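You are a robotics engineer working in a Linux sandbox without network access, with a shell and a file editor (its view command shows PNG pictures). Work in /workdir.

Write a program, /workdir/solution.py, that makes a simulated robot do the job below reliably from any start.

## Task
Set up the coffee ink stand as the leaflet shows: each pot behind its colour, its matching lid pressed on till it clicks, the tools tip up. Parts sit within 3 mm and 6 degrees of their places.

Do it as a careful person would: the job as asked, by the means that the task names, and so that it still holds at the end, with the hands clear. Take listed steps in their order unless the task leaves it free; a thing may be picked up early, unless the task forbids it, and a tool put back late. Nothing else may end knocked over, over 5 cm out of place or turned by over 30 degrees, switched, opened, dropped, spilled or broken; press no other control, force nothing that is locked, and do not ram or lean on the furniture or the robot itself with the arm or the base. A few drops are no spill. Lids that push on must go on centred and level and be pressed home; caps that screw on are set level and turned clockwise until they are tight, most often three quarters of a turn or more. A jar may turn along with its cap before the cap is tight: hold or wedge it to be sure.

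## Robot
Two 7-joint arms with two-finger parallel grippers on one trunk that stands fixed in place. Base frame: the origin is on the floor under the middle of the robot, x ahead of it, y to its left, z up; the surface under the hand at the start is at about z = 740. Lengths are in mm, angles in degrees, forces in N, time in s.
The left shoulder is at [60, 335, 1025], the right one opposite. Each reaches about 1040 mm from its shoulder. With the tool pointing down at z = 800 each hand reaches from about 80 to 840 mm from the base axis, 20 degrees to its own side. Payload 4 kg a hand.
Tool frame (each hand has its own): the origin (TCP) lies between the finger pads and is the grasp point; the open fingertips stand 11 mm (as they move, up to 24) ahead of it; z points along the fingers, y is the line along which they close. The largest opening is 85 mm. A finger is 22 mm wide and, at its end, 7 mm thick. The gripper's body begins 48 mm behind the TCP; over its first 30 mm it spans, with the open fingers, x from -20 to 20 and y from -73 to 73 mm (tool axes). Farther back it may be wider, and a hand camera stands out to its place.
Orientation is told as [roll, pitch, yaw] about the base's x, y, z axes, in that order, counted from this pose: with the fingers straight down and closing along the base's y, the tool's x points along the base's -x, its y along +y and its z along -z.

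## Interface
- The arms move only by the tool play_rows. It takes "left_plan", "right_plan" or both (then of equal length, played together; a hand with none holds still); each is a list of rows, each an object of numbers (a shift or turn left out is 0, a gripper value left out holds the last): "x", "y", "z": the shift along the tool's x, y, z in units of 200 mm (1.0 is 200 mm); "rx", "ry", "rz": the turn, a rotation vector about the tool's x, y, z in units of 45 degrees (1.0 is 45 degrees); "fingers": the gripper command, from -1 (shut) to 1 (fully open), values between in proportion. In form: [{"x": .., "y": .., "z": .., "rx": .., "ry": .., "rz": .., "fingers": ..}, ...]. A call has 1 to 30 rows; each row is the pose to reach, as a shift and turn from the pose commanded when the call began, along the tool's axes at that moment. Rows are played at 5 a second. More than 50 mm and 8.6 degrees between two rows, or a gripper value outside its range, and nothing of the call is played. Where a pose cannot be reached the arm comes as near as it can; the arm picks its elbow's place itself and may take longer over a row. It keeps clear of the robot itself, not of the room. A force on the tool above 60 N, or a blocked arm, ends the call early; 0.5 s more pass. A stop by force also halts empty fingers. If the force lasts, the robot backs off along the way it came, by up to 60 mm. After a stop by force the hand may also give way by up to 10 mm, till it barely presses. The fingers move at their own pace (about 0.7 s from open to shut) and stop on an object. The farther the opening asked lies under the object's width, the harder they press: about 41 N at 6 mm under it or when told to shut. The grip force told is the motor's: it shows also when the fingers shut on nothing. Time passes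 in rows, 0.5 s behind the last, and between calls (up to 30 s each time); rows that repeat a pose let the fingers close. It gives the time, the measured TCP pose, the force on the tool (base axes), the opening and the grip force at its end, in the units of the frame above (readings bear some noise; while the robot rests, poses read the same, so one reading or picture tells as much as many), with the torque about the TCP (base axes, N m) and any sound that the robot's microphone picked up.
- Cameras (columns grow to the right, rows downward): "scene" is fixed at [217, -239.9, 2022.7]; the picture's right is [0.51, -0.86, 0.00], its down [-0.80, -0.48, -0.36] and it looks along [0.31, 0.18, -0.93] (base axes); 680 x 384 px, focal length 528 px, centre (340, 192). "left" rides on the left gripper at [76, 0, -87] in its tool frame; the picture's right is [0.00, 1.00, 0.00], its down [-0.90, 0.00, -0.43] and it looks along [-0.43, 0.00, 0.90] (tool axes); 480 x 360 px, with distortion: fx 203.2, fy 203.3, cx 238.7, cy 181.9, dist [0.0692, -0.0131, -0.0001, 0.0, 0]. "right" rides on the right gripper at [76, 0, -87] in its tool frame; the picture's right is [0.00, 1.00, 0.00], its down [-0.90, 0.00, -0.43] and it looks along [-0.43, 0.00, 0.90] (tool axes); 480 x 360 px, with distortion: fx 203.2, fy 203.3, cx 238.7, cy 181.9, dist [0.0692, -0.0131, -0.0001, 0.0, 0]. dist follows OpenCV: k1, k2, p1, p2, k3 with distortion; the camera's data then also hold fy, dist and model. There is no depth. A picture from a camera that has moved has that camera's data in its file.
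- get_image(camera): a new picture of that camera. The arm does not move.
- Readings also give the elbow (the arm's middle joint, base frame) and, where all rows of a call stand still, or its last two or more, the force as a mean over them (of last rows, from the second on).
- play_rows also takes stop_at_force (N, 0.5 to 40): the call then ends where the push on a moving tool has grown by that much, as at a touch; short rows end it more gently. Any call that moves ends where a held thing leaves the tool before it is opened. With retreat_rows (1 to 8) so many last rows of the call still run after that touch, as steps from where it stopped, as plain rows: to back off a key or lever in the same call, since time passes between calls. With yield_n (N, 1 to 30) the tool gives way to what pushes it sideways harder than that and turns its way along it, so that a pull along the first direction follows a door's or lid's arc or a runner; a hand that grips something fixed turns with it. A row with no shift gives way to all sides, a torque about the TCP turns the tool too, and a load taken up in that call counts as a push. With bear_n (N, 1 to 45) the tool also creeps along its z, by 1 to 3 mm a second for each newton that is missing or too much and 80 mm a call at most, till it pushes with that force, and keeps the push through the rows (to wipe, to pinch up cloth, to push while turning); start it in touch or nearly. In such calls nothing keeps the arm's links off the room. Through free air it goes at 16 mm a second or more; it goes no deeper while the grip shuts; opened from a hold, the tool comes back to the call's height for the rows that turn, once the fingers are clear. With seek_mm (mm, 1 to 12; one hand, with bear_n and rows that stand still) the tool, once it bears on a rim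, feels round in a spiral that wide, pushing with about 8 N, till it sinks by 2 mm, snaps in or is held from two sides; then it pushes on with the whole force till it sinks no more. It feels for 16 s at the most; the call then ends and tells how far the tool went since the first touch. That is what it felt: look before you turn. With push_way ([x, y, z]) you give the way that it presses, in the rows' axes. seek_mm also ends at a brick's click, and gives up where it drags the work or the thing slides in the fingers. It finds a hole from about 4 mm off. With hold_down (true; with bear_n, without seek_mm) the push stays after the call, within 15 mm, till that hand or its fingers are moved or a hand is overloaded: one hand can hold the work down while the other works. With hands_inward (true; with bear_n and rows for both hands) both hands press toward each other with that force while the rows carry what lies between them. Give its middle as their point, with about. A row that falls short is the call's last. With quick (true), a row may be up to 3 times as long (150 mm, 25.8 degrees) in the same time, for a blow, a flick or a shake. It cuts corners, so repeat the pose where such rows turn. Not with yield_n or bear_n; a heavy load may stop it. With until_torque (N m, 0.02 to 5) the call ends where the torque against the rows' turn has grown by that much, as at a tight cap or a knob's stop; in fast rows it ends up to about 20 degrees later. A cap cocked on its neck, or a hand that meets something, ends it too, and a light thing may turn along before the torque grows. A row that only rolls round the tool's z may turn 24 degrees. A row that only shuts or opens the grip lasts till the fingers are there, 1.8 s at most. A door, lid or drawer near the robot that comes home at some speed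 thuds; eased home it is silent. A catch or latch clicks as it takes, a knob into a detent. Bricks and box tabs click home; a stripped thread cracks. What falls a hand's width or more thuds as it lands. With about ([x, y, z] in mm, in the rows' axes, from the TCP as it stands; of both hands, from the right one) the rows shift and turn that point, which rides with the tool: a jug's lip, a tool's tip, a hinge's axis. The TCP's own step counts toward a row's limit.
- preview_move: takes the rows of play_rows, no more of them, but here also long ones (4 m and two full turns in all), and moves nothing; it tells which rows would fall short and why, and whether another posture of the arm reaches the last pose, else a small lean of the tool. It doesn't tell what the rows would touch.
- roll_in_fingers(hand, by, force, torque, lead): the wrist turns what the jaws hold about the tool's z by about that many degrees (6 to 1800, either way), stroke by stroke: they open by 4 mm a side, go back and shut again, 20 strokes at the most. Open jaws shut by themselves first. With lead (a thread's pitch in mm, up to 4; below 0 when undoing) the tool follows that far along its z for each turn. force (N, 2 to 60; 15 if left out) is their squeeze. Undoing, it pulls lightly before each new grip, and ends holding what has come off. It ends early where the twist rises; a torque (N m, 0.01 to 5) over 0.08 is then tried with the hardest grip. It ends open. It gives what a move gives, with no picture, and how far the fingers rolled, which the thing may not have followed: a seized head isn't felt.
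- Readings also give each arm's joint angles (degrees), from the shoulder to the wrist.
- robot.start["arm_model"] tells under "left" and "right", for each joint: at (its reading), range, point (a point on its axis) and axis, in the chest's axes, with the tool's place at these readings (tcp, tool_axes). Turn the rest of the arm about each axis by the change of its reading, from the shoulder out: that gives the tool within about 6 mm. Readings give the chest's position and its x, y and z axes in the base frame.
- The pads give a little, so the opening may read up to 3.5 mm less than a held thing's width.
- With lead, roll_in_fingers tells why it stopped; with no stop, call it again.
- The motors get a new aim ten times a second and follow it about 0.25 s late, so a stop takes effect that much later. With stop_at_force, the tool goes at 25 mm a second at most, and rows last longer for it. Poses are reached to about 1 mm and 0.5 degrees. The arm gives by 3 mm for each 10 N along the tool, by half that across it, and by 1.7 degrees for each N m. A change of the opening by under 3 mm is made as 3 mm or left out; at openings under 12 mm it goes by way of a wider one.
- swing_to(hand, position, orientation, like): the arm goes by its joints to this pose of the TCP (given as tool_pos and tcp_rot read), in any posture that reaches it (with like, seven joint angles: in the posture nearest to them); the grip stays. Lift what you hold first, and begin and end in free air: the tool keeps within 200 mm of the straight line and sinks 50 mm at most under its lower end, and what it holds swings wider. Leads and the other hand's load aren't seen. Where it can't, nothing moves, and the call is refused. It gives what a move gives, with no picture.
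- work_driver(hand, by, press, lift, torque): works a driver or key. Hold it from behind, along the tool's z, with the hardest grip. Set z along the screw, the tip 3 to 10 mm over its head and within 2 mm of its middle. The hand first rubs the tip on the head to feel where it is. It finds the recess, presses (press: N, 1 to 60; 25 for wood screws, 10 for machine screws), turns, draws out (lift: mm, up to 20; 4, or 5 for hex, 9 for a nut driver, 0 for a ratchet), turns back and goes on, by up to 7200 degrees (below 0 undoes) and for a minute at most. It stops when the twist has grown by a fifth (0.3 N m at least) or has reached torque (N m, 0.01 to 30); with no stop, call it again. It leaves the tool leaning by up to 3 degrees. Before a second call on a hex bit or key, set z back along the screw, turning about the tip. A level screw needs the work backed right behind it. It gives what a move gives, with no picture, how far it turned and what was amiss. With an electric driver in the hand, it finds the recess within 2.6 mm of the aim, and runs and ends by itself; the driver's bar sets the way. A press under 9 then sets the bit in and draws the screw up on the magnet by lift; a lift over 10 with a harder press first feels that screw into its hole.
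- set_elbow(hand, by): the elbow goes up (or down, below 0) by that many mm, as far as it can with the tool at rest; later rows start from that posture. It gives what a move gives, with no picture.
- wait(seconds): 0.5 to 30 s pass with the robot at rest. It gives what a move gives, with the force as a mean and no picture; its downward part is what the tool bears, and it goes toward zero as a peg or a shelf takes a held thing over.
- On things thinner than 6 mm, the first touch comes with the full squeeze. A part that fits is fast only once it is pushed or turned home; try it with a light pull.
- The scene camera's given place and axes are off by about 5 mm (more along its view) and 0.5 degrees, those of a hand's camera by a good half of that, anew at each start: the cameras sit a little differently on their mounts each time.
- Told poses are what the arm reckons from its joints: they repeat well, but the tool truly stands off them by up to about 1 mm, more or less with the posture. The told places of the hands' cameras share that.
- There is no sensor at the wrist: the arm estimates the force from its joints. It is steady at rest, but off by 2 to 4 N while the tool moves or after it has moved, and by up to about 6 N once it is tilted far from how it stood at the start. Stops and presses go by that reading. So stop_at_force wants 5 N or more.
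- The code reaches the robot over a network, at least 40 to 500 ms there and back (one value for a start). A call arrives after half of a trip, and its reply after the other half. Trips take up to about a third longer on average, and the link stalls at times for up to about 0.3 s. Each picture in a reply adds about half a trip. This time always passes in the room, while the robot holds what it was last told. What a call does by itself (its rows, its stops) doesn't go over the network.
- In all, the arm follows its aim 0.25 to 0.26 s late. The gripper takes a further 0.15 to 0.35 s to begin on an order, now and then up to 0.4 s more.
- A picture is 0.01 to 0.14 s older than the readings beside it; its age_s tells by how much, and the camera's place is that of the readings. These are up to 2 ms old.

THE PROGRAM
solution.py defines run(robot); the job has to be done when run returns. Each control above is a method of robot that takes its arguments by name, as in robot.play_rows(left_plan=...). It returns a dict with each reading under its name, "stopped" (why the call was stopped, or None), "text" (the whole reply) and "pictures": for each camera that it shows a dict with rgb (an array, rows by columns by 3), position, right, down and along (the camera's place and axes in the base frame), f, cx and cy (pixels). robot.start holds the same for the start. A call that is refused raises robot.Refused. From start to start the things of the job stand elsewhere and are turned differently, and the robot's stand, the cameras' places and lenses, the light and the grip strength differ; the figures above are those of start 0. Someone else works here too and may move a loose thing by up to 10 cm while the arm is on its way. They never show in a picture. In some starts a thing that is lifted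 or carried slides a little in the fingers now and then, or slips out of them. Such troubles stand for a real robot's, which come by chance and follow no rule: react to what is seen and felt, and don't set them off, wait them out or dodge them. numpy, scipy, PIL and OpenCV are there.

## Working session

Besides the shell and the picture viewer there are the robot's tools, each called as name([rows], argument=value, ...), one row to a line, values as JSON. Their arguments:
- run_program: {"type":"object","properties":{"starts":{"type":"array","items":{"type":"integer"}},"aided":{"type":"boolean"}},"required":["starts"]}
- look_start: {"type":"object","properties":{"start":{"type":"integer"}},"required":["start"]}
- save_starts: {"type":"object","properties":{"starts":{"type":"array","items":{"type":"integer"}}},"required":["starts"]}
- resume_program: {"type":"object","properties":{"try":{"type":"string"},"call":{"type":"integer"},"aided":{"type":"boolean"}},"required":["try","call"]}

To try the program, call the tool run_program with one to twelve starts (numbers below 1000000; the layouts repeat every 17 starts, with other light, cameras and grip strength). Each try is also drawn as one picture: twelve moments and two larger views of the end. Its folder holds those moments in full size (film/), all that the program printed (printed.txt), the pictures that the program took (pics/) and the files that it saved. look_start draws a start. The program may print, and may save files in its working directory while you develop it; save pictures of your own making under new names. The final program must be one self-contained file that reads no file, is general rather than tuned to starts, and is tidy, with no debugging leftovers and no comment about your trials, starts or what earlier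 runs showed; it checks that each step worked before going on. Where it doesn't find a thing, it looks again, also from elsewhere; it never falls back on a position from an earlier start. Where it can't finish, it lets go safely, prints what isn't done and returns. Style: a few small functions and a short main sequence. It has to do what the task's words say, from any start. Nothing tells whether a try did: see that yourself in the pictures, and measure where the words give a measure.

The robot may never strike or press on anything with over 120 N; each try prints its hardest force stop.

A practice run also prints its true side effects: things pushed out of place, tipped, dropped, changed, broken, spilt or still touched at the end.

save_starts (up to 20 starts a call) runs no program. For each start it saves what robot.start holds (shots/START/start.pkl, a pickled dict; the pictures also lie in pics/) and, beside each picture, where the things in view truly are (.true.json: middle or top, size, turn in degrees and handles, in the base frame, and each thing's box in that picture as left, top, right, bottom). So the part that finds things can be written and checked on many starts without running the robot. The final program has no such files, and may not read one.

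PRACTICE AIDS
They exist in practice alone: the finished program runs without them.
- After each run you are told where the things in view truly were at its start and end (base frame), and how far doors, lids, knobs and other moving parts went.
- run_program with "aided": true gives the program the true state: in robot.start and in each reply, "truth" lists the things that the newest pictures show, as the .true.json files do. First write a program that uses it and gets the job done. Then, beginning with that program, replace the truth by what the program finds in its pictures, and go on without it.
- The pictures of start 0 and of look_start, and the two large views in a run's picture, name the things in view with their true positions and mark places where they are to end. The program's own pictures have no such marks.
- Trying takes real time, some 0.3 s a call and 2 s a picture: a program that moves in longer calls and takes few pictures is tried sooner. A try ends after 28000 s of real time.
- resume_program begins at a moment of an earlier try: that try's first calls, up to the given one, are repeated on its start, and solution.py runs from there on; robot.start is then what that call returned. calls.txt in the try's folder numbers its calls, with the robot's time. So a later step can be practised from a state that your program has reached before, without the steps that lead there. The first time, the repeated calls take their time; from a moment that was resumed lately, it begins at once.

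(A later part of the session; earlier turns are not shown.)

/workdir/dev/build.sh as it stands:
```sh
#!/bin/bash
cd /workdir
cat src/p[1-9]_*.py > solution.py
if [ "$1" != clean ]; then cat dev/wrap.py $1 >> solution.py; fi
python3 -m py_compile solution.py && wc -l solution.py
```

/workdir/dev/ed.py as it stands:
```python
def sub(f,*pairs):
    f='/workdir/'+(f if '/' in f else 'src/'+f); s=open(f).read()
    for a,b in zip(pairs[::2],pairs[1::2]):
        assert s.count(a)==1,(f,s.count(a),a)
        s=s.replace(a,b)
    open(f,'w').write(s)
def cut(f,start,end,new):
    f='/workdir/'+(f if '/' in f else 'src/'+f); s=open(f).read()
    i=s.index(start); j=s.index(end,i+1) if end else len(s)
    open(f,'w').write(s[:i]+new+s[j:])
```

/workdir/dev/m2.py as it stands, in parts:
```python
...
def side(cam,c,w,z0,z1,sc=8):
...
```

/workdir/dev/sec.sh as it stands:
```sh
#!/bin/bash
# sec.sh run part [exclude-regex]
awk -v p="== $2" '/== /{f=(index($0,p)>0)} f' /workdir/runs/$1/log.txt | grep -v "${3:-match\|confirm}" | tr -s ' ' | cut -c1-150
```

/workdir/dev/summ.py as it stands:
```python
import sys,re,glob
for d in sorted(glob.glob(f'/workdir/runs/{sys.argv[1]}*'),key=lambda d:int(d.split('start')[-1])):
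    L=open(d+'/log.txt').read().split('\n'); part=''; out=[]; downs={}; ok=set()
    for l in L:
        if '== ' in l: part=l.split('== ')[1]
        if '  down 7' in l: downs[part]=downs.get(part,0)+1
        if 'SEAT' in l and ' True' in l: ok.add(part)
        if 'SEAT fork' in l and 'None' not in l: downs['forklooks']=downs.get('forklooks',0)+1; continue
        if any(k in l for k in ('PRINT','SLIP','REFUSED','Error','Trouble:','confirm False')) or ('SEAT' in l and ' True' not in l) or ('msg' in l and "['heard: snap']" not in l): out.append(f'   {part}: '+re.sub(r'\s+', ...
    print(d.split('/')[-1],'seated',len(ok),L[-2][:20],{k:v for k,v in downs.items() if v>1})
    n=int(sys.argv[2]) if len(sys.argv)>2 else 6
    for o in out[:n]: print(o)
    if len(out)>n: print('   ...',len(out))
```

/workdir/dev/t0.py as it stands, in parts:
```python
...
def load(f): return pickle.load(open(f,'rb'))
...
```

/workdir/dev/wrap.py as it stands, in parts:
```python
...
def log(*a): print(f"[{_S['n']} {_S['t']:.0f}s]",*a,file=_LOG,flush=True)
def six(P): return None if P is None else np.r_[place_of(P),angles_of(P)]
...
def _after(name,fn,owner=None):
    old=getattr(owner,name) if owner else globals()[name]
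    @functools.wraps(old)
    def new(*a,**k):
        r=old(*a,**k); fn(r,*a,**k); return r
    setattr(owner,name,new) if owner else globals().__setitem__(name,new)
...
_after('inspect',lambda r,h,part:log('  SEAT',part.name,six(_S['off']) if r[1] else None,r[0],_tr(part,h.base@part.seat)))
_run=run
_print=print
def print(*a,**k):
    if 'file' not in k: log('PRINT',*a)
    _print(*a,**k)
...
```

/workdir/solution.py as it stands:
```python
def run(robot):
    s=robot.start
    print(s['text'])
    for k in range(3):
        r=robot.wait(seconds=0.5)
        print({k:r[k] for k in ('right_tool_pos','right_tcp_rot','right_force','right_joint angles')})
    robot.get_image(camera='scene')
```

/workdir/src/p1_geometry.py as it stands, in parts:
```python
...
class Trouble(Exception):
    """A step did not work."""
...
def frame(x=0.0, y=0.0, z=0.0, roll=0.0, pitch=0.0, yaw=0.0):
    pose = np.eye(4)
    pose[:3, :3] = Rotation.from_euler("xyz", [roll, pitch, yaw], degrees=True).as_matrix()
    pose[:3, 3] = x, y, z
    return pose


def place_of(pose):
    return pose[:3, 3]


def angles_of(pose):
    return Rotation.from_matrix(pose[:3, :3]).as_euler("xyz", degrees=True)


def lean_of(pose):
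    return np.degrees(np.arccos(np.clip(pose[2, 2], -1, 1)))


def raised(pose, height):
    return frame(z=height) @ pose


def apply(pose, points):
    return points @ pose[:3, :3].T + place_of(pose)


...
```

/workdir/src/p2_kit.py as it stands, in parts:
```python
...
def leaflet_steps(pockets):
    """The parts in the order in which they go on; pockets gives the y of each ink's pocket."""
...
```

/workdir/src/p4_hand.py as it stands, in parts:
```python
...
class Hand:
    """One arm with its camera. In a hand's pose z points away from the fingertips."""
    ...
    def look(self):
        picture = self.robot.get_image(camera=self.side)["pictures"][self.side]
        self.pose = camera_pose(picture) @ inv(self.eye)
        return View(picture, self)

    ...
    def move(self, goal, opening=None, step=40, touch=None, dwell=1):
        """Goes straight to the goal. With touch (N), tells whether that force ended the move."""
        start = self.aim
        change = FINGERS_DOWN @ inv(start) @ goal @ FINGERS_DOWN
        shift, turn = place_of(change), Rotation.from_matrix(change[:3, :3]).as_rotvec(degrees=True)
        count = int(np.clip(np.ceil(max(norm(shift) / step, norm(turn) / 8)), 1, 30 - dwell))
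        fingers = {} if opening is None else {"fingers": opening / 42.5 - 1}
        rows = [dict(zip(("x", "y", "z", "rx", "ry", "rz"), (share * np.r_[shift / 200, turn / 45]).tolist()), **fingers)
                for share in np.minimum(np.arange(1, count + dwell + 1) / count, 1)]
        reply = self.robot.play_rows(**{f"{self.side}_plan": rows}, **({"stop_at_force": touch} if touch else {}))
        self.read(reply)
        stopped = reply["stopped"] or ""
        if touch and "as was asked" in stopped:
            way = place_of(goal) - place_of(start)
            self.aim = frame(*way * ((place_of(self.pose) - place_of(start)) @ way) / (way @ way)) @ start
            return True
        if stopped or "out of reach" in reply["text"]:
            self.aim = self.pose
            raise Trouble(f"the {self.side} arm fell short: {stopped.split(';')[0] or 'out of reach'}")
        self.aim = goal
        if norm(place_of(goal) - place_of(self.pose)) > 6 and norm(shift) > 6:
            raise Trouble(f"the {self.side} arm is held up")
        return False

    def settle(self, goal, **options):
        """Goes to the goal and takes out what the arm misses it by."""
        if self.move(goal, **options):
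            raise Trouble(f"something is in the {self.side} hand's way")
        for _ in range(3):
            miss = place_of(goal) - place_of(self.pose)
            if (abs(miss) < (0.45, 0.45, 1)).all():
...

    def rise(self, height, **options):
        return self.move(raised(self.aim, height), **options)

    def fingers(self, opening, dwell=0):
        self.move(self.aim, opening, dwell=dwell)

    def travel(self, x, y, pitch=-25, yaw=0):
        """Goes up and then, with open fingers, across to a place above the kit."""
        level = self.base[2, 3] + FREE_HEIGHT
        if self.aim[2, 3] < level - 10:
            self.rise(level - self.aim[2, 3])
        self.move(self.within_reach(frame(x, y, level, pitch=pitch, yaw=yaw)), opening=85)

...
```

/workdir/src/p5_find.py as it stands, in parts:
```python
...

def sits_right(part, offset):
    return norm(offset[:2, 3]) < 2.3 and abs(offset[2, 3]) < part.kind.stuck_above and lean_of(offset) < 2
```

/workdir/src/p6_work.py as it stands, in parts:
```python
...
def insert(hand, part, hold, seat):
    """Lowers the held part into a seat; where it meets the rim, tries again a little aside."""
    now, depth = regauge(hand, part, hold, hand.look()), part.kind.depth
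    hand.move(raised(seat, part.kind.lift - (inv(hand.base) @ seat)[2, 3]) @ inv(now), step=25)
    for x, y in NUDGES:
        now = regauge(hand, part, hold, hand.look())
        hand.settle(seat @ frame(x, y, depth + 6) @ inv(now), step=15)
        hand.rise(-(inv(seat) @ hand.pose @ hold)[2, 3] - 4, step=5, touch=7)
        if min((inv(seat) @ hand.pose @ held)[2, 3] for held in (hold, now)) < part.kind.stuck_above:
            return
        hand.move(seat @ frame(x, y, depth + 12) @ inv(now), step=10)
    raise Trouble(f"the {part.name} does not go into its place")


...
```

View /workdir/v/a.png

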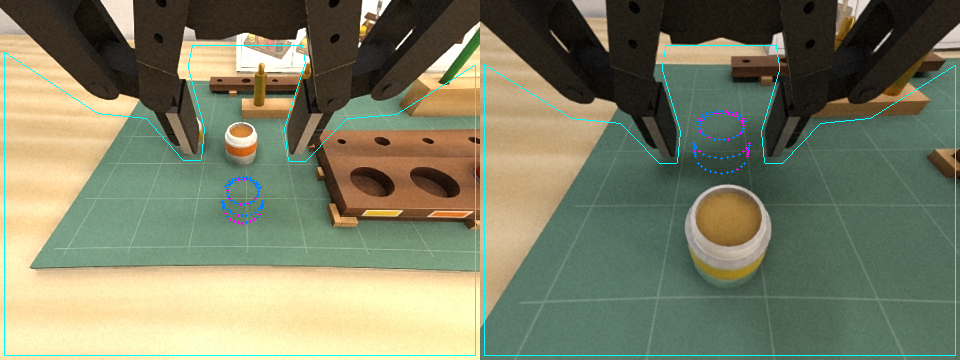

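```bash
cd /workdir; dev/sec.sh 015_start3 "pen" | head -42;  dev/sec.sh 015_start6 "pen" | head -24; dev/sec.sh 015_start4 "pen" | head -14; dev/sec.sh 015_start4 "brush" | head -14
```

```text
[565 753s] == pen
[594 793s] picked right [ 696.7 -210.4 751. 0. -0.3 -0.3] w 10.8 f 38.1 true-this [-1.7 2.4 -2. ] tilt 1
[596 796s] hold [-0.1 0.7 0.1 0. 0. 0. ] 0.99
[598 798s] hold [-0.1 0.8 -0.1 -0. 0. 0. ] 0.98
[600 799s] hold [-0. 0.9 -0.2 -0. 0. -0. ] 0.99
[600 799s] seat shift [ 1.5 -0.5 -0.5 0. 0. 0.1]
[601 799s] hold [-0. 0.9 -0.2 0. 0. 0. ] 0.98
[603 802s] hold [-0. 0.9 -0.3 0. 0. -0. ] 0.99
[608 809s] SLIP pen 13.5s after grip, at [ 600.1 -199.3 935.3] change [ 1.4 -0.4 0.3 5. 0. ] now [603.0, -198.0, 899.0] 6 -93.0 touch
[608 809s] down 7 True [ 5. -1.1 66.2] F [-1.5, 0.3, 0.8]
[610 810s] hold [ 0.1 1.1 -2.2 -0. 0. -0. ] 0.84
[614 816s] SLIP pen 20.6s after grip, at [ 600.4 -199.5 935.2] change [0.7 0.2 1.1 4. 0. ] now [604.0, -198.0, 900.0] 10 -94.0 touch
[614 816s] down 7 True [ 5.7 -1.3 66.1] F [-1.7, 0.6, 1.1]
[616 818s] hold [ 0.2 1. -0.2 0. 0. 0. ] 0.81
[621 824s] SLIP pen 29.0s after grip, at [ 598.3 -198.7 932.7] change [ 1.1 -0.8 0.5 4. 0. ] now [603.0, -198.0, 898.0] 14 -94.0 touch
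[621 824s] down 7 True [ 3.2 -0.8 63.6] F [-1.1, 0.3, 1.2]
[623 826s] hold [ 0.1 1. -3.7 0. 0. -0. ] 0.64
[627 834s] SLIP pen 38.6s after grip, at [ 601.8 -198.1 865.7] change [0.5 0.4 0. 5. 0. ] now [607.0, -197.0, 831.0] 19 -94.0 touch
[627 834s] down 7 False [ 6.1 0.1 -3.4] F [2.0, 0.4, 3.5]
[638 847s] SEAT pen None False true-this [ 27.5 0.2 -11.5] tilt 38
[665 884s] Traceback (most recent call last):
 File "solution.py", line 879, in run
 try: _run(_Spy(robot))
 ~~~~^^^^^^^^^^^^^
 File "solution.py", line 798, in run
 install(hands, part, done)
 ~~~~~~~^^^^^^^^^^^^^^^^^^^
 File "solution.py", line 842, in new
 fn(*a,**k); return old(*a,**k)
 ~~~^^^^^^^^
 File "solution.py", line 772, in install
 pose, views = sighting or find(hands, part, done)
 ~~~~^^^^^^^^^^^^^^^^^^^
 File "solution.py", line 587, in find
 raise Trouble(f"the {part.name} was not found")
<run_path>.Trouble: the pen was not found

[665 884s] end
[531 647s] == pen
[564 687s] picked right [695.7 -61.3 749.2 0.1 -0.1 0.1] w 10.9 f 30.8 true-this [-0.7 0.3 -0.2] tilt 1
[566 689s] hold [ 0. -0.7 -0.9 -0. 0. -0. ] 0.97
[568 691s] hold [ 0. -0.9 -0.9 -0. 0. 0. ] 0.97
[570 692s] hold [ 0.1 -0.9 -0.9 -0. 0. -0. ] 1.0
[570 692s] seat shift [ 0.2 -0.1 0.2 -0. 0. 0. ]
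[571 692s] hold [ 0.1 -0.9 -1.1 0. 0. 0. ] 1.0
[573 694s] hold [ 0.1 -0.9 -1.2 -0. 0. -0. ] 1.0
[577 702s] down 7 True [ 0.8 3.1 13.6] F [0.0, -2.4, 1.9]
[579 704s] hold [ 0.1 -1. -1.4 0. 0. -0. ] 1.0
[584 713s] down 7 True [ 3.2 2.2 -0.3] F [0.1, -2.5, 1.8]
[591 720s] SEAT pen [ 2.5 0.6 1.2 -0.2 0.7 0. ] False true-this [1. 2.6 0. ] tilt 0
[602 735s] picked right [599.4 -48.8 757.2 -0.2 0.5 0.1] w 10.9 f 29.8 true-this [ 0.6 0.8 -0.2] tilt 1
[604 737s] hold [ 0.1 -0.9 0.9 -0. 0. 0. ] 0.99
[606 738s] hold [ 0.1 -0.9 0.6 -0. 0. -0. ] 0.96
[608 740s] hold [ 0.1 -0.9 0.7 -0. 0. -0. ] 1.0
[608 740s] seat shift [ 0.9 0.2 0.3 0. 0. -0.2]
[609 740s] hold [ 0. -0.9 0.7 -0. 0. -0. ] 0.99
[611 742s] hold [ 0.2 -1. 0.6 -0. 0. 0. ] 0.99
[614 749s] down 7 True [ 0.7 1.9 -0.4] F [-0.9, -1.2, 1.1]
[621 756s] SEAT pen [ 2.7 0.4 1. -0.3 0.7 -0. ] False true-this [1. 2.6 0. ] tilt 0
[633 772s] picked right [599.6 -48.8 756.8 -0.2 0.5 0.1] w 10.9 f 29.4 true-this [0.4 0.8 0.2] tilt 0
[635 774s] hold [ 0.2 -1. 1. -0. 0. 0. ] 1.0
[637 776s] hold [ 0.1 -1.1 1. -0. 0. 0. ] 0.98
[478 612s] == pen
[507 651s] picked right [696.6 -60.5 749.3 0.1 -0.1 -0.1] w 10.8 f 31.7 true-this [-1.6 -0.5 -0.3] tilt 1
[509 653s] hold [-0.1 -0.4 -0.2 -0. 0. -0. ] 0.94
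[511 655s] hold [-0. -0.5 -0.3 -0. 0. -0. ] 0.96
[513 657s] hold [-0. -0.4 -0.1 -0. 0. -0. ] 0.97
[513 657s] seat shift [ 0.9 0.2 0.4 -0. 0. 0. ]
[514 657s] hold [-0. -0.4 -0.3 0. 0. 0. ] 0.97
[516 659s] hold [ 0.1 -0.5 -0.3 0. 0. 0. ] 1.0
[521 669s] down 7 True [ 1.7 1.5 -0.4] F [3.0, -1.9, 2.5]
[528 676s] SEAT pen [ 0.9 -0.6 1. -0.3 0.3 0. ] True true-this [ 0.2 1. -0.1] tilt 0
[528 676s] == brush
[549 705s] picked right [ 696.6 -120.6 749.2 0.1 -0.1 -0.1] w 8.8 f 32.0 true-this [-1.6 -0.4 -0.2] tilt 1
[551 707s] hold [ 0.1 -0.6 0.3 0. 0. -0. ] 0.83
[553 709s] hold [ 0. -0.7 0.5 -0. 0. 0. ] 0.99
[555 711s] hold [ 0. -0.7 0.1 0. 0. 0. ] 1.0
[555 711s] seat shift [ 1. -0.2 0.5 0. 0. 0.1]
[556 711s] hold [ 0. -0.7 0.2 0. 0. 0. ] 0.99
[558 714s] hold [ 0. -0.6 0.3 -0. 0. 0. ] 1.0
[562 721s] down 7 False [ 1.4 2.2 -0.9] F [0.9, -0.2, 5.7]
[569 730s] SEAT brush [ 0.6 0. 1.4 -0.4 0.4 0. ] True true-this [ 0.1 2. -0.2] tilt 0
```

```bash
cd /workdir/dev; python3 - <<'E'
from ed import *
sub('dev/wrap.py',"_run=run\n","""import sys as _sys
_MV=open('moves.txt','w')
def _mv(r,h,goal,*a,**k):
    f=_sys._getframe(2); names=[]
    while f and len(names)<3:
        if f.f_code.co_name!='new': names.append(f.f_code.co_name)
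        f=f.f_back
    print(_S['n'],h.side[0],'<'.join(names),k.get('touch') or '','STOP' if r else '',np.r_[place_of(h.pose)-place_of(h.aim)],angles_of(h.pose@inv(h.aim)).round(2).tolist(),file=_MV,flush=True)
_after('move',_mv,Hand)
_run=run
""")
sub('p4_hand.py','''        if norm(place_of(goal) - place_of(self.pose)) > 6 and norm(shift) > 6:''','''        if norm(place_of(goal) - place_of(self.pose)) > 10 and norm(shift) > 10:''')
E
cd ..; dev/build.sh
```

```text
890 solution.py
```

run_program(starts=[7], aided=true)

```text
start 7: the program ran to its end; ended at 735 s after 634 calls; force stops 0; side effects: none; picture: runs/017_start7/film.png
truly, at the start (base frame, mm): pale coffee ink pot middle [606.0, 186.0, 768.0], turned 179.0 degrees; light coffee ink pot middle [535.0, 90.0, 768.0], turned -90.0 degrees; strong coffee ink pot middle [535.0, 170.0, 768.0], turned -90.0 degrees; dark coffee ink pot middle [615.0, 90.0, 768.0], turned -90.0 degrees; rail post middle [695.0, 80.0, 784.0], turned -90.0 degrees; rail post middle [695.0, 20.0, 784.0], turned -90.0 degrees; tool rail middle [760.0, 50.0, 762.0], turned -90.0 degrees; inking fork middle [695.0, -290.0, 825.0], turned -90.0 degrees; wash brush middle [695.0, -220.0, 828.0], turned -90.0 degrees; dip pen middle [695.0, -160.0, 826.0], turned -90.0 degrees; pot lid middle [535.0, -370.0, 755.0], turned -90.0 degrees; pot lid middle [615.0, -370.0, 755.0], turned -90.0 degrees; pot lid middle [615.0, -290.0, 755.0], turned -90.0 degrees; pot lid middle [517.0, -309.0, 755.0], turned 120.0 degrees; ink stand base middle [565.0, -100.0, 760.0], turned -90.0 degrees; ink stand project board middle [635.0, -100.0, 764.0], turned -90.0 degrees
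truly, at the end (base frame, mm): strong coffee ink pot middle [542.0, -127.0, 776.0], turned -89.0 degrees; dark coffee ink pot middle [542.0, -182.0, 776.0], turned -90.0 degrees; rail post middle [600.0, -8.0, 792.0], turned -90.0 degrees; rail post middle [600.0, -192.0, 792.0], turned -90.0 degrees; tool rail middle [600.0, -99.0, 818.0], turned -90.0 degrees; inking fork middle [603.0, -51.0, 833.0], turned -90.0 degrees; wash brush middle [600.0, -99.0, 836.0], turned -90.0 degrees; dip pen middle [600.0, -147.0, 834.0], turned -90.0 degrees; pot lid middle [542.0, -17.0, 794.0], turned -90.0 degrees; pot lid middle [542.0, -72.0, 794.0], turned -90.0 degrees; pot lid middle [543.0, -127.0, 795.0], turned -90.0 degrees; pot lid middle [542.0, -182.0, 794.0], turned 120.0 degrees; yellow t-shirt middle [669.0, -633.0, 774.0], its own corners (two of the hem, then the upper outer ends) [[738.0, -633.0, 742.0], [681.0, -633.0, 741.0], [641.0, -539.0, 741.0], [728.0, -715.0, 745.0]], the middle of its top edge [578.0, -627.0, 741.0], 21% lying open; ink stand base middle [566.0, -100.0, 760.0], turned -90.0 degrees
```

```bash
cd /workdir; python3 dev/summ.py 017 10; awk '{ if (NR%7==0 || /STOP/) print }' runs/017_start7/moves.txt | tr -s ' ' | sed 's/<install.*run//; s/<transfer<install//; s/<transfer//' | cut -c1-100 | head -90; dev/sec.sh 017_start7 fork | tail -8
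```

```text
017_start7 seated 14 [634 735s] end {'forklooks': 2}
16 r calibrate<run<run [-0.8 0. 0.3] [-0.0, -0.22, 0.16]
28 l calibrate<run<run [-0.6 -0. 0.1] [-0.09, -0.0, 0.2]
41 l travel<pick [-0.2 -0.3 -0. ] [0.0, -0.23, -0.09]
50 l settle<pick [ 0.1 -0.3 0.5] [0.01, -0.23, -0.09]
61 l insert [-0.2 0.2 -0.2] [0.1, 0.0, -0.04]
64 l rise<insert 7 STOP [ 0.4 -0.1 0. ] [0.0, -0.1, -0.07]
70 l travel<stereo_views<inspect [-0.9 -0.8 -0.4] [0.0, -0.1, 0.0]
83 l settle<pick [ 0.4 -0.2 0.6] [0.01, -0.23, 0.11]
95 l rise<insert 7 [ 0.5 -0.1 3.4] [0.0, -0.0, -0.08]
105 l travel<stereo_views<find [-0.3 0. -0.3] [-0.09, -0.3, 0.16]
115 l settle<pick 10 [ 0.5 0. -0.4] [0.2, -0.13, -0.24]
123 l settle<pick [-0.1 0. 0.2] [0.2, -0.13, -0.24]
135 l rise<insert 7 STOP [-0.4 -0.5 0. ] [0.0, -0.0, -0.0]
145 l travel<stereo_views<find [-0.2 -0.2 -1. ] [-0.18, -0.0, -0.08]
155 l settle<pick [-0.5 -0.1 -0.3] [0.0, -0.13, -0.19]
163 l rise<carry [-0.1 -0.1 -0.6] [-0.09, -0.23, -0.22]
174 l rise<insert 7 STOP [-0.7 -0.4 0. ] [0.0, -0.0, -0.05]
175 l fingers [-0.8 -0.4 -0.1] [0.0, -0.0, -0.05]
186 l travel<park<take_turn [-0.3 0. 0.1] [-0.09, -0.2, -0.23]
197 r settle<pick [0.4 0.8 0.8] [0.14, -0.04, 0.07]
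209 r insert [0.4 0.2 1.7] [0.3, -0.2, -0.06]
213 r rise<insert 7 STOP [0.2 0.4 0. ] [0.3, -0.2, 0.04]
217 r settle<press_lid<install [ 0.3 0.5 -0.1] [0.25, -0.04, 0.05]
219 r rise<press_lid<install 12 STOP [1.2 0.6 0. ] [0.25, -0.04, 0.05]
226 r travel<spot<find [ 0.5 0.2 -1. ] [0.35, -0.0, 0.2]
237 r settle<pick [ 1.4 0.5 -0.3] [0.14, -0.14, 0.27]
249 r insert [1.5 0.4 0.2] [0.3, -0.1, -0.06]
253 r rise<insert 7 STOP [ 1.1 -0.1 0. ] [0.3, -0.1, -0.06]
257 r settle<press_lid<install [ 1.9 -0.1 -0.2] [0.25, -0.14, 0.05]
261 r rise<press_lid<install 12 STOP [1.2 0.2 0. ] [0.25, -0.04, 0.15]
262 r rise<press_lid<install 20 STOP [1.6 0.5 0. ] [0.25, -0.14, 0.05]
264 r rise<travel<stereo_views [ 1.1 -0.4 -0. ] [0.35, -0.14, 0.05]
276 r settle<pick [ 2.3 0.5 -2.3] [0.04, -0.34, 0.26]
285 r settle<pick [ 2.6 0.6 -1.5] [0.04, -0.44, 0.26]
296 r insert [ 1.3 -0.2 -0.5] [0.4, -0.3, -0.04]
300 r rise<insert 7 STOP [1.7 0.3 0. ] [0.4, -0.3, -0.04]
304 r settle<press_lid<install [ 2.1 -0. -0.5] [0.45, -0.34, 0.25]
306 r rise<press_lid<install 12 STOP [2. 0.2 0. ] [0.45, -0.24, 0.25]
307 r rise<press_lid<install 20 STOP [1.8 0.6 0. ] [0.45, -0.24, 0.25]
312 r travel<stereo_views<inspect [ 0.9 -0.5 -0.6] [0.45, -0.3, 0.31]
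324 r settle<pick 10 [ 3.3 0.5 -3.2] [0.54, -0.54, 0.33]
332 r rise<carry [ 2.6 0.7 -2.8] [0.54, -0.64, 0.33]
344 r rise<insert 7 STOP [2.4 0.2 0. ] [0.5, -0.3, -0.03]
351 r rise<press_lid<install 12 STOP [3.2 0.1 0. ] [0.55, -0.44, -0.25]
352 r rise<press_lid<install 20 STOP [ 3.2 -0.3 0. ] [0.55, -0.44, -0.25]
361 r travel<spot<find [ 0.6 -1.5 -2.5] [0.6, -0.5, -0.25]
374 l travel<pick [-1.4 -0.7 0.7] [-0.26, 0.07, -0.34]
383 l settle<pick [-0.8 -1.6 1.1] [-0.26, -0.03, -0.14]
392 l carry [-2.2 -0.6 2.1] [-0.26, -0.3, -0.45]
402 l fingers [-1.5 -1.5 5.1] [-0.17, -0.0, -0.06]
413 l travel<stereo_views<find [-1.1 -1.8 1.3] [-0.09, -0.1, -0.24]
422 l settle<pick [-0. -1.6 1. ] [-0.08, 0.17, -0.34]
431 l carry [-0.6 -1.3 0.9] [0.0, 0.0, 0.0]
442 l rise<insert 7 [-0.4 -1.3 5.6] [0.09, -0.3, -0.09]
452 l travel<stereo_views<find [-0.5 -1.5 0.3] [-0.18, -0.2, -0.38]
463 l settle<pick [-0.4 -1.3 0.6] [-0.13, -0.19, -0.15]
472 l carry [-1.6 -0.9 1. ] [0.02, -0.09, -0.42]
479 l rise<insert 7 STOP [-0.5 -0.8 0. ] [-0.09, -0.09, -0.39]
482 l rise<travel<stereo_views [-1.3 -0.7 0.2] [-0.09, -0.18, -0.34]
495 l travel<park<take_turn [ 0.9 -0.6 -0.6] [-0.19, -0.3, -0.07]
508 r travel<pick [ 0.9 -1.8 -2.8] [0.6, -0.65, -0.27]
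516 r settle<pick [ 2.6 -1. -1.2] [0.29, -0.64, -0.35]
526 r carry [ 1.8 -2. -2.4] [0.43, -0.31, -0.04]
533 r rise<insert 7 STOP [ 2.6 -1. 0. ] [0.42, -0.51, -0.28]
536 r rise<travel<stereo_views [ 1.7 -0.9 0.5] [0.42, -0.51, -0.28]
548 r settle<pick [ 1.6 -1.8 0.4] [0.2, -0.54, -0.4]
557 r settle<pick [ 3. -1. 0.8] [0.2, -0.54, -0.4]
569 r settle<insert [ 2.4 -1.3 0.5] [0.08, -0.7, -0.14]
570 r rise<insert 7 STOP [ 3.4 -0.3 0. ] [-0.09, -0.8, -0.14]
578 r travel<spot<find [ 1.7 -0.4 -1.7] [0.17, -0.6, 0.1]
589 r settle<pick [ 3.5 -1. 1.5] [-0.14, -0.74, -0.0]
599 r carry [ 2.2 -0.2 0.2] [0.06, -0.9, -0.09]
606 r rise<insert 7 STOP [ 4.4 -0.8 0. ] [0.12, -0.9, -0.13]
609 r rise<travel<stereo_views [ 2.4 -0.7 0.5] [0.12, -0.9, -0.13]
618 r settle<stand_upright<straighten [ 4.2 -0.9 -0.4] [0.04, -1.04, -0.15]
624 r rise<stand_upright<straighten 5 STOP [ 4. -0.5 0. ] [-0.06, -1.04, -0.15]
625 r fingers<stand_upright<straighten [ 4. -0.4 0. ] [-0.06, -1.04, -0.15]
634 r travel<park<run [ 1.8 -0.5 -2. ] [0.09, -1.1, -0.27]
[600 686s] seat shift [0.9 0.4 0.1 0. 0. 0.1]
[601 686s] hold [ 0.1 -0.5 -0.1 0.6 0. -0. ] 0.99
[603 688s] hold [ 0.3 -0.5 0.2 0.6 0. 0. ] 0.98
[606 695s] down 7 True [ 3.1 0.3 -0.4] F [0.4, -1.4, 0.7]
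[613 702s] SEAT fork [ 3.6 0.8 1.5 -0.4 0.1 0.5] False true-this [ 4. 2.3 -0.7] tilt 1
[624 720s] down 5 True [599.8 -53.2 885.5] F [-0.1, -0.6, -0.5]
[633 732s] SEAT fork [0.6 1. 1.6 0.1 1.4 0.8] True true-this [ 3. 2.3 -0.7] tilt 1
[634 735s] end
```

```bash
cd /workdir/dev; python3 - <<'E'
from ed import *
cut('p4_hand.py','''        stopped = reply["stopped"] or ""''','    def rise(','''        stopped = reply["stopped"] or ""
        arrived = not stopped and "out of reach" not in reply["text"] and norm(place_of(goal) - place_of(self.pose)) < 15
        self.aim = goal if arrived else self.pose
        if not arrived and "as was asked" not in stopped:
            raise Trouble(f"the {self.side} arm fell short: {stopped.split(';')[0] or 'out of reach'}")
        return not arrived

    def settle(self, goal, point=np.zeros(3), **options):
        """Goes to the goal and takes out what the arm misses it by, judged at a point that rides with the hand."""
        if self.move(goal, **options):
            raise Trouble(f"something is in the {self.side} hand's way")
        for _ in range(3):
            miss = np.r_[apply(goal, point) - apply(self.pose, point), angles_of(goal @ inv(self.pose))]
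            if (abs(miss) < (0.45, 0.45, 1, 0.2, 0.2, 0.3)).all():
                break
            self.aim = self.pose
            self.move(goal)

''')
sub('p6_work.py','hand.settle(seat @ frame(x, y, depth + 6) @ inv(now), step=15)','hand.settle(seat @ frame(x, y, depth + 6) @ inv(now), place_of(now), step=15)')
sub('p5_find.py','''def sits_right(part, offset):
    return norm(offset[:2, 3]) < 2.3 and abs(offset[2, 3]) < part.kind.stuck_above and lean_of(offset) < 2''',
'''def sits_right(part, offset):
    if part.kind is FORK_KIND and abs(apply(offset, np.array([0, 0, 76]))[0]) > 1.7:
        return False
    return norm(offset[:2, 3]) < 3 and abs(offset[2, 3]) < part.kind.stuck_above and lean_of(offset) < 3''')
E
cd ..; dev/build.sh
```

```text
887 solution.py
```

run_program(starts=[1,3,6,9], aided=true)

```text
start 1: the program ran to its end; ended at 1045 s after 868 calls; force stops 0; side effects: none; picture: runs/018_start1/film.png
truly, at the start (base frame, mm): pale coffee ink pot middle [615.0, 270.0, 768.0], turned -90.0 degrees; light coffee ink pot middle [549.0, 190.0, 768.0], turned 165.0 degrees; strong coffee ink pot middle [535.0, 270.0, 768.0], turned -90.0 degrees; dark coffee ink pot middle [630.0, 209.0, 768.0], turned -56.0 degrees; rail post middle [695.0, 180.0, 784.0], turned -90.0 degrees; rail post middle [695.0, 120.0, 784.0], turned -90.0 degrees; tool rail middle [760.0, 150.0, 762.0], turned -90.0 degrees; inking fork middle [695.0, -190.0, 825.0], turned -90.0 degrees; wash brush middle [695.0, -120.0, 828.0], turned -90.0 degrees; dip pen middle [695.0, -60.0, 826.0], turned -90.0 degrees; pot lid middle [535.0, -270.0, 755.0], turned -90.0 degrees; pot lid middle [615.0, -270.0, 755.0], turned -90.0 degrees; pot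 lid middle [615.0, -190.0, 755.0], turned -90.0 degrees; pot lid middle [535.0, -190.0, 755.0], turned -90.0 degrees; ink stand base middle [565.0, 0.0, 760.0], turned -90.0 degrees; ink stand project board middle [635.0, 0.0, 764.0], turned -90.0 degrees
truly, at the end (base frame, mm): pale coffee ink pot middle [542.0, 82.0, 776.0], turned -90.0 degrees; light coffee ink pot middle [542.0, 28.0, 776.0], turned 165.0 degrees; strong coffee ink pot middle [542.0, -28.0, 776.0], turned -90.0 degrees; dark coffee ink pot middle [541.0, -83.0, 776.0], turned -57.0 degrees; rail post middle [599.0, 91.0, 792.0], turned -90.0 degrees; rail post middle [599.0, -93.0, 792.0], turned -90.0 degrees; tool rail middle [599.0, 0.0, 818.0], turned -90.0 degrees; inking fork middle [601.0, 48.0, 833.0], turned -94.0 degrees; wash brush middle [599.0, -1.0, 836.0], turned -90.0 degrees; dip pen middle [600.0, -49.0, 834.0], turned -90.0 degrees; pot lid middle [542.0, 82.0, 794.0], turned -90.0 degrees; pot lid middle [542.0, 28.0, 794.0], turned -90.0 degrees; pot lid middle [542.0, -28.0, 795.0], turned -90.0 degrees; pot lid middle [541.0, -83.0, 794.0], turned -90.0 degrees; yellow t-shirt middle [669.0, -533.0, 774.0], its own corners (two of the hem, then the upper outer ends) [[738.0, -533.0, 742.0], [681.0, -533.0, 741.0], [641.0, -439.0, 741.0], [728.0, -615.0, 745.0]], the middle of its top edge [578.0, -527.0, 741.0], 21% lying open; ink stand base middle [566.0, 0.0, 760.0], turned -90.0 degrees
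black pot: the black pot is no longer where it was; looking again

start 3: the program ran to its end; ended at 827 s after 618 calls; force stops 0; side effects: none; picture: runs/018_start3/film.png
truly, at the start (base frame, mm): pale coffee ink pot middle [615.0, 120.0, 768.0], turned -90.0 degrees; light coffee ink pot middle [516.0, 54.0, 768.0], turned 113.0 degrees; strong coffee ink pot middle [535.0, 120.0, 768.0], turned -90.0 degrees; dark coffee ink pot middle [610.0, 54.0, 768.0], turned -118.0 degrees; rail post middle [695.0, 30.0, 784.0], turned -90.0 degrees; rail post middle [695.0, -30.0, 784.0], turned -90.0 degrees; tool rail middle [760.0, 0.0, 762.0], turned -90.0 degrees; inking fork middle [695.0, -340.0, 825.0], turned -90.0 degrees; wash brush middle [695.0, -270.0, 828.0], turned -90.0 degrees; dip pen middle [695.0, -210.0, 826.0], turned -90.0 degrees; pot lid middle [535.0, -420.0, 755.0], turned -90.0 degrees; pot lid middle [615.0, -420.0, 755.0], turned -90.0 degrees; pot lid middle [615.0, -340.0, 755.0], turned -90.0 degrees; pot lid middle [535.0, -340.0, 755.0], turned -90.0 degrees; ink stand base middle [565.0, -150.0, 760.0], turned -90.0 degrees; ink stand project board middle [635.0, -150.0, 764.0], turned -90.0 degrees
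truly, at the end (base frame, mm): pale coffee ink pot middle [542.0, -68.0, 776.0], turned -90.0 degrees; light coffee ink pot middle [542.0, -122.0, 776.0], turned 114.0 degrees; strong coffee ink pot middle [542.0, -178.0, 776.0], turned -90.0 degrees; dark coffee ink pot middle [542.0, -232.0, 776.0], turned -118.0 degrees; rail post middle [600.0, -58.0, 792.0], turned -90.0 degrees; rail post middle [600.0, -242.0, 792.0], turned -91.0 degrees; tool rail middle [600.0, -150.0, 818.0], turned -90.0 degrees; inking fork middle [601.0, -101.0, 833.0], turned -90.0 degrees; wash brush middle [599.0, -150.0, 836.0], turned -91.0 degrees; dip pen middle [599.0, -198.0, 834.0], turned -90.0 degrees; pot lid middle [542.0, -68.0, 794.0], turned -90.0 degrees; pot lid middle [542.0, -122.0, 794.0], turned -90.0 degrees; pot lid middle [542.0, -178.0, 794.0], turned -91.0 degrees; pot lid middle [542.0, -232.0, 794.0], turned -90.0 degrees; yellow t-shirt middle [669.0, -683.0, 774.0], its own corners (two of the hem, then the upper outer ends) [[738.0, -683.0, 742.0], [681.0, -683.0, 741.0], [641.0, -589.0, 741.0], [728.0, -765.0, 745.0]], the middle of its top edge [578.0, -677.0, 741.0], 21% lying open; ink stand base middle [566.0, -150.0, 760.0], turned -90.0 degrees

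start 6: the program ran to its end; ended at 941 s after 741 calls; force stops 0; side effects: none; picture: runs/018_start6/film.png
truly, at the start (base frame, mm): pale coffee ink pot middle [615.0, 270.0, 768.0], turned -90.0 degrees; light coffee ink pot middle [535.0, 190.0, 768.0], turned -90.0 degrees; strong coffee ink pot middle [535.0, 270.0, 768.0], turned -90.0 degrees; dark coffee ink pot middle [615.0, 190.0, 768.0], turned -90.0 degrees; rail post middle [695.0, 180.0, 784.0], turned -90.0 degrees; rail post middle [695.0, 120.0, 784.0], turned -90.0 degrees; tool rail middle [760.0, 150.0, 762.0], turned -90.0 degrees; inking fork middle [695.0, -190.0, 825.0], turned -90.0 degrees; wash brush middle [695.0, -120.0, 828.0], turned -90.0 degrees; dip pen middle [695.0, -60.0, 826.0], turned -90.0 degrees; pot lid middle [535.0, -270.0, 755.0], turned -90.0 degrees; pot lid middle [615.0, -270.0, 755.0], turned -90.0 degrees; pot lid middle [596.0, -189.0, 755.0], turned 19.0 degrees; pot lid middle [535.0, -190.0, 755.0], turned -90.0 degrees; ink stand base middle [565.0, 0.0, 760.0], turned -90.0 degrees; ink stand project board middle [635.0, 0.0, 764.0], turned -90.0 degrees
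truly, at the end (base frame, mm): pale coffee ink pot middle [541.0, 83.0, 776.0], turned -90.0 degrees; light coffee ink pot middle [542.0, 28.0, 776.0], turned -91.0 degrees; strong coffee ink pot middle [542.0, -27.0, 776.0], turned -90.0 degrees; dark coffee ink pot middle [542.0, -82.0, 776.0], turned -90.0 degrees; rail post middle [600.0, -91.0, 792.0], turned -90.0 degrees; rail post middle [600.0, 92.0, 792.0], turned -90.0 degrees; tool rail middle [599.0, 1.0, 818.0], turned -90.0 degrees; inking fork middle [598.0, 49.0, 833.0], turned -90.0 degrees; wash brush middle [599.0, 1.0, 836.0], turned -90.0 degrees; dip pen middle [599.0, -48.0, 834.0], turned -90.0 degrees; pot lid middle [541.0, 83.0, 794.0], turned -90.0 degrees; pot lid middle [542.0, 28.0, 795.0], turned -90.0 degrees; pot lid middle [542.0, -27.0, 794.0], turned 19.0 degrees; pot lid middle [542.0, -82.0, 794.0], turned -90.0 degrees; yellow t-shirt middle [669.0, -533.0, 774.0], its own corners (two of the hem, then the upper outer ends) [[738.0, -533.0, 742.0], [681.0, -533.0, 741.0], [640.0, -439.0, 741.0], [728.0, -615.0, 745.0]], the middle of its top edge [578.0, -528.0, 741.0], 21% lying open; ink stand base middle [566.0, 1.0, 760.0], turned -90.0 degrees

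start 9: the program ran to its end; ended at 1220 s after 819 calls; force stops 0; side effects: none; picture: runs/018_start9/film.png
truly, at the start (base frame, mm): pale coffee ink pot middle [615.0, 170.0, 768.0], turned -90.0 degrees; light coffee ink pot middle [548.0, 78.0, 768.0], turned -92.0 degrees; strong coffee ink pot middle [535.0, 170.0, 768.0], turned -90.0 degrees; dark coffee ink pot middle [615.0, 90.0, 768.0], turned -90.0 degrees; rail post middle [695.0, 80.0, 784.0], turned -90.0 degrees; rail post middle [695.0, 20.0, 784.0], turned -90.0 degrees; tool rail middle [760.0, 50.0, 762.0], turned -90.0 degrees; inking fork middle [695.0, -290.0, 825.0], turned -90.0 degrees; wash brush middle [695.0, -220.0, 828.0], turned -90.0 degrees; dip pen middle [695.0, -160.0, 826.0], turned -90.0 degrees; pot lid middle [535.0, -370.0, 755.0], turned -90.0 degrees; pot lid middle [615.0, -370.0, 755.0], turned -90.0 degrees; pot lid middle [615.0, -290.0, 755.0], turned -90.0 degrees; pot lid middle [535.0, -290.0, 755.0], turned -90.0 degrees; ink stand base middle [565.0, -100.0, 760.0], turned -90.0 degrees; ink stand project board middle [635.0, -100.0, 764.0], turned -90.0 degrees
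truly, at the end (base frame, mm): pale coffee ink pot middle [542.0, -16.0, 776.0], turned -91.0 degrees; light coffee ink pot middle [542.0, -72.0, 776.0], turned -92.0 degrees; strong coffee ink pot middle [542.0, -127.0, 776.0], turned -90.0 degrees; dark coffee ink pot middle [542.0, -182.0, 776.0], turned -90.0 degrees; rail post middle [600.0, -8.0, 792.0], turned -90.0 degrees; rail post middle [600.0, -191.0, 792.0], turned -90.0 degrees; tool rail middle [599.0, -100.0, 818.0], turned -90.0 degrees; inking fork middle [600.0, -51.0, 833.0], turned -90.0 degrees; wash brush middle [599.0, -99.0, 836.0], turned -89.0 degrees; dip pen middle [600.0, -147.0, 834.0], turned -89.0 degrees; pot lid middle [542.0, -16.0, 794.0], turned -90.0 degrees; pot lid middle [542.0, -72.0, 794.0], turned -93.0 degrees; pot lid middle [542.0, -127.0, 794.0], turned -90.0 degrees; pot lid middle [542.0, -182.0, 794.0], turned -90.0 degrees; yellow t-shirt middle [669.0, -633.0, 774.0], its own corners (two of the hem, then the upper outer ends) [[738.0, -633.0, 742.0], [681.0, -633.0, 741.0], [641.0, -539.0, 741.0], [728.0, -715.0, 745.0]], the middle of its top edge [578.0, -627.0, 741.0], 21% lying open; ink stand base middle [566.0, -100.0, 760.0], turned -90.0 degrees
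orange lid: the orange lid is no longer where it was; looking again
```

```bash
cd /workdir; sed -i "s/,'confirm False')/)/" dev/summ.py; python3 dev/summ.py 018 6; for s in 1 3 6 9; do echo s$s; grep "SEAT fork" runs/018_start$s/log.txt | tr -s ' ' | cut -d' ' -f5- ; done
```

```text
018_start1 seated 14 [868 1045s] end {'fork': 2, 'forklooks': 14}
   black pot: [45 56s] PRINT black pot: the black pot is no longer where it was; looking again
   black pot: [54 65s] SEAT black pot None False true-this [ 8. 272.7 -6.8] tilt 0
   fork: [598 668s] SLIP fork 4.7s after grip, at [637.6 46.9 960.8] change [-0.7 -0.5 2.7 -1. 0. ] now [641.0, 47.0, 918.0] 0 -90.0 
   fork: [852 1025s] SLIP fork 1.7s after grip, at [636.3 47.7 959.8] change [-2.6 0.5 0. -4. 0. ] now [641.0, 48.0, 914.0] 0 -94.0 
018_start3 seated 14 [618 827s] end {'black pot': 2}
018_start6 seated 14 [741 941s] end {'forklooks': 7}
018_start9 seated 14 [819 1220s] end {'forklooks': 11}
   orange lid: [295 410s] PRINT orange lid: the orange lid is no longer where it was; looking again
   orange lid: [304 422s] SEAT orange lid None False true-this [ 1.7 -53.8 -0.1] tilt 0
s1
[ 1.3 -0.6 0.7 -0.1 3.2 -0.9] False true-this [6.4 1. 0.9] tilt 4
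[-2.1 -0.4 0.9 -0.2 -4.2 4. ] False true-this [-5.5 0. 0.9] tilt 4
[ 0.2 0.2 0.8 -0.4 -5.3 6.9] False true-this [-5.5 0. 0.9] tilt 4
[-1.3 -0.3 1.2 -0. 5.6 1.1] False true-this [8.5 0. 0.9] tilt 6
[-1.5 -0.1 0.7 -0.1 -0.7 1. ] False true-this [-0.5 0. 0.9] tilt 0
[-0.7 -0.6 0.8 -0.3 -4.6 5.9] False true-this [-5.5 0. 0.9] tilt 3
[-0.8 -0.5 1. -0.2 -1.5 4.3] False true-this [-0.5 0. 0.9] tilt 1
[-3.5 -0.7 1. -0.1 0.2 1.6] False true-this [-0.5 -1. 0.9] tilt 0
[-1.5 -0.5 0.8 -0.1 -0.6 3.1] False true-this [-0.5 0. 0.9] tilt 0
[-0.4 -0.3 0.6 -0.3 -4.9 6. ] False true-this [-5.5 0. 0.9] tilt 4
[-2.4 -0.5 0.9 -0.1 -0.2 2.5] False true-this [-0.5 0. 0.9] tilt 0
[-2.1 -0.9 0.9 -0.3 -4.3 3.6] False true-this [-5.5 -1. 0.9] tilt 4
[-2.4 -0.6 0.9 -0.2 -4.1 4.4] False true-this [-5.5 -1. 0.9] tilt 4
[ 2.2 0.3 0.7 0.3 -0.9 2.5] True true-this [2.5 0. 0.9] tilt 0
s3
[ 1.9 0.6 0.6 -0.2 -0.7 4.6] True true-this [ 0.2 1. -1.9] tilt 0
s6
[ 5. 0.7 0.4 -0.1 -2.1 -0.4] False true-this [ 2.4 2.7 -0.4] tilt 0
[ 1.8 2.7 0.7 1. -2.2 1.9] False true-this [-0.4 1.5 0.2] tilt 0
[-2.5 0.7 0.6 -0. 0.2 0.7] False true-this [0.6 1.5 0.2] tilt 0
[-2.4 0.3 0.6 0.5 0.3 -1. ] False true-this [0.6 0.5 0.2] tilt 1
[-1.1 0.6 0.8 -0.1 -4.9 1. ] False true-this [-6.4 1.5 0.2] tilt 4
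[-2.3 0.7 0.8 0.2 -0. 1.1] False true-this [0.6 1.5 0.2] tilt 0
[ 0.1 0.7 1.1 -0.2 -1.3 -1.6] True true-this [-0.4 1.5 0.2] tilt 0
s9
[-0.7 -0.1 1.3 0.1 4.6 0.1] False true-this [ 7.5 0.8 -0.3] tilt 4
[-3.4 -0.1 1.2 0.1 0.9 0.4] False true-this [ 0.5 0.8 -0.3] tilt 1
[-1.9 0.5 0.9 -0. -0.3 -2.7] False true-this [-0.5 0.8 -0.3] tilt 0
[-3.5 1.1 1.1 0.1 0.2 -0.4] False true-this [-0.5 1.8 -0.3] tilt 0
[-2. 1.1 1.4 0. 6. -0.5] False true-this [ 7.5 1.8 -0.3] tilt 6
[-3.8 1. 1.1 0.1 -3.3 0.6] False true-this [-5.5 1.8 -0.3] tilt 4
[-4. 0.7 0.6 0.1 -3.1 0.5] False true-this [-5.5 1.8 -0.3] tilt 4
[-4. 0.8 1.2 0.1 -3.3 -0.3] False true-this [-5.5 1.8 -0.3] tilt 4
[-3.1 1.2 0.8 0.2 -1. -0.5] False true-this [-2.5 1.8 -0.3] tilt 1
[-4.4 1. 1.1 0.1 -2.8 0.5] False true-this [-5.5 1.8 -0.3] tilt 3
[-2.8 0.8 0.9 0.1 1.4 -0.3] True true-this [ 1.5 1.8 -0.3] tilt 1
```

```bash
cd /workdir; dev/sec.sh 018_start1 fork | sed -n 8,14p; grep -n "stand_upright" runs/018_start1/moves.txt | head -16 | tr -s ' ' | cut -c1-130; grep calib runs/018_start1/log.txt; cat dev/x1.py | head -20
```

```text
[600 668s] hold [-0.3 0. 2.7 0.4 0. -0. ] 1.0
[602 670s] hold [-1. 0.1 3.5 0.5 0. 0. ] 1.0
[606 677s] down 7 False [ 0.7 -0.2 -2.4] F [-1.7, 0.1, 4.0]
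[617 687s] SEAT fork [ 1.3 -0.6 0.7 -0.1 3.2 -0.9] False true-this [6.4 1. 0.9] tilt 4
[628 706s] down 5 True [598.1 47.9 884.5] F [0.7, -0.1, -0.2]
[637 717s] SEAT fork [-2.1 -0.4 0.9 -0.2 -4.2 4. ] False true-this [-5.5 0. 0.9] tilt 4
[644 730s] down 5 True [598.4 48.1 883.6] F [1.2, 0.0, 0.1]
415:619 l travel<stand_upright<straighten [ 0.1 0.2 -0.5] [0.0, -0.2, 0.31]
416:620 l stand_upright<straighten<install [0.1 0.2 0.5] [-0.22, -0.12, 0.21]
417:621 l settle<stand_upright<straighten 10 [ 0.2 0.3 -0. ] [-0.22, -0.12, 0.21]
418:622 l settle<stand_upright<straighten [0.3 0.4 0.5] [-0.22, -0.22, 0.21]
419:623 l settle<stand_upright<straighten [-0.2 -0.9 -0.6] [0.27, 0.28, -0.29]
420:624 l settle<stand_upright<straighten [-0.2 0.3 0.5] [-0.02, -0.02, 0.11]
421:625 l fingers<stand_upright<straighten [-0.2 0.3 0.4] [-0.02, -0.02, 0.11]
422:626 l fingers<stand_upright<straighten [-0.2 0.3 0.4] [-0.02, -0.02, 0.11]
423:627 l settle<stand_upright<straighten [-0.2 0.4 0.6] [-0.02, -0.02, 0.11]
424:628 l rise<stand_upright<straighten 5 STOP [0. 0. 0.] [-0.0, 0.0, -0.0]
425:629 l fingers<stand_upright<straighten [-0.1 0.1 -0.1] [-0.0, 0.0, -0.0]
426:630 l fingers<stand_upright<straighten [-0.1 0.1 -0.1] [-0.0, 0.0, -0.0]
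427:631 l fingers<stand_upright<straighten [-0.1 0.1 -0.1] [-0.0, 0.0, -0.0]
428:632 l rise<stand_upright<straighten [0.5 0.4 0.1] [-0.0, 0.0, -0.1]
432:638 l travel<stand_upright<straighten [ 0.1 0.3 -0.1] [-0.2, -0.0, 0.11]
433:639 l stand_upright<straighten<install [-0.3 -0. -0. ] [0.18, -0.12, 0.01]
[17 22s] calib right [565.5  -0.9 747.9   0.1  -0.1  -0.1] [-0.3  0.   7.6 -0.2 -0.1  0.3] [ 97.6 101.2 101.2]
[31 40s] calib left [564.7  -0.1 748.    0.1  -0.1   0.2] [-3.2  1.1 -0.3  0.1  0.4  0. ] [ 99.7  98.8 101.5]
def _run(robot):
    np.set_printoptions(precision=2)
    h=Hand(robot,'left')
    pic=robot.start['pictures']['left']; C=inv(h.pose)@View(pic,h).pose
    h.swing(frame(470,200,1040,pitch=-10))
    def st(tag):
        P=h.look().pose@inv(C)
        log(tag.ljust(10),'err',place_of(h.pose)-place_of(h.aim),'to goal',(place_of(h.pose)-place_of(G))[:2],'rot',angles_of(h.pose)-angles_of(G),'drift',place_of(P)-place_of(h.pose))
    for x,y in((540,80),(600,-60)):
        G=frame(x,y,950,pitch=-15)
        h.move(frame(40,0,26)@G); h.move(raised(G,26),step=25); st('over')
        h.move(G,step=15); st('down')
        for k in range(2):
            h.move(frame(*(place_of(G)-place_of(h.pose))*[1,1,0])@h.aim); st('corr')
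        for k in range(2): h.rise(-4,step=5,touch=7); st('d4')
        for k in range(3):
            h.move(frame(*(place_of(G)-place_of(h.pose))[:2],-3)@h.aim); st('corr+d3')
        h.rise(-14,step=5,touch=7); st('d14')
```

```bash
cd /workdir/dev; cat > res.sh <<'E'
#!/bin/bash
# res.sh run experiment.py : builds solution.py for resume_program; experiment defines exp(robot,hands,parts)
cd /workdir
python3 - "$1" > dev/_state.py <<'P'
import sys,pickle
d=pickle.load(open(f'/workdir/runs/{sys.argv[1]}/pics.pkl','rb')); st={}
for n,e in d.items():
    if e['part']: st.setdefault(e['side'],{k:e[k].tolist() for k in ('mount','balance','base')})
print('_ST=',st)
print('''
def _run(robot):
    robot.start=dict(robot.wait(seconds=0.5)); robot.start['pictures']={s:robot.r.get_image(camera=s)['pictures'][s] for s in ('left','right')}
    hands=[Hand(robot,s) for s in ('left','right')]
    for h in hands:
        for k,v in _ST[h.side].items(): setattr(h,k,np.array(v))
    exp(robot,hands,{p.name:p for p in leaflet_steps(dict(zip(INKS,POCKET_YS)))})
''')
P
cat $2 >> dev/_state.py; dev/build.sh dev/_state.py
E
chmod +x res.sh; cat > x2.py <<'E'
def exp(robot,hands,parts):
    hand=hands[0]; fork=parts['fork']
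    def st(tag):
        v=hand.look(); t=[t for t in _S['truth'] if 'fork' in t['name']]
        log(tag,v.n,(six(inv(grip)@hand.pose)).round(2).tolist(),hand.opening,[(x['centre'],x['tilt'],x['yaw']) for x in t])
    grip = hand.base @ fork.seat @ frame(z=128, yaw=90 * hand.sign)
    hand.travel(*place_of(grip)[:2], pitch=0, yaw=angles_of(grip)[2]); st('high')
    for k in range(3):
        hand.move(raised(grip, 55), opening=50); st('above')
        hand.settle(grip, step=5, touch=10); st('at')
        hand.fingers(12); st('12')
        hand.fingers(0); st('0')
        hand.settle(raised(grip, 3)); st('lift')
        hand.rise(-6, step=2, touch=5); st('down')
        hand.fingers(6, dwell=6); st('6')
        hand.fingers(14); st('14')
        hand.fingers(50); st('50')
    log([t for t in _S['truth'] if 'fork' in t['name']])
E
./res.sh 018_start1 dev/x2.py
```

```text
914 solution.py
```

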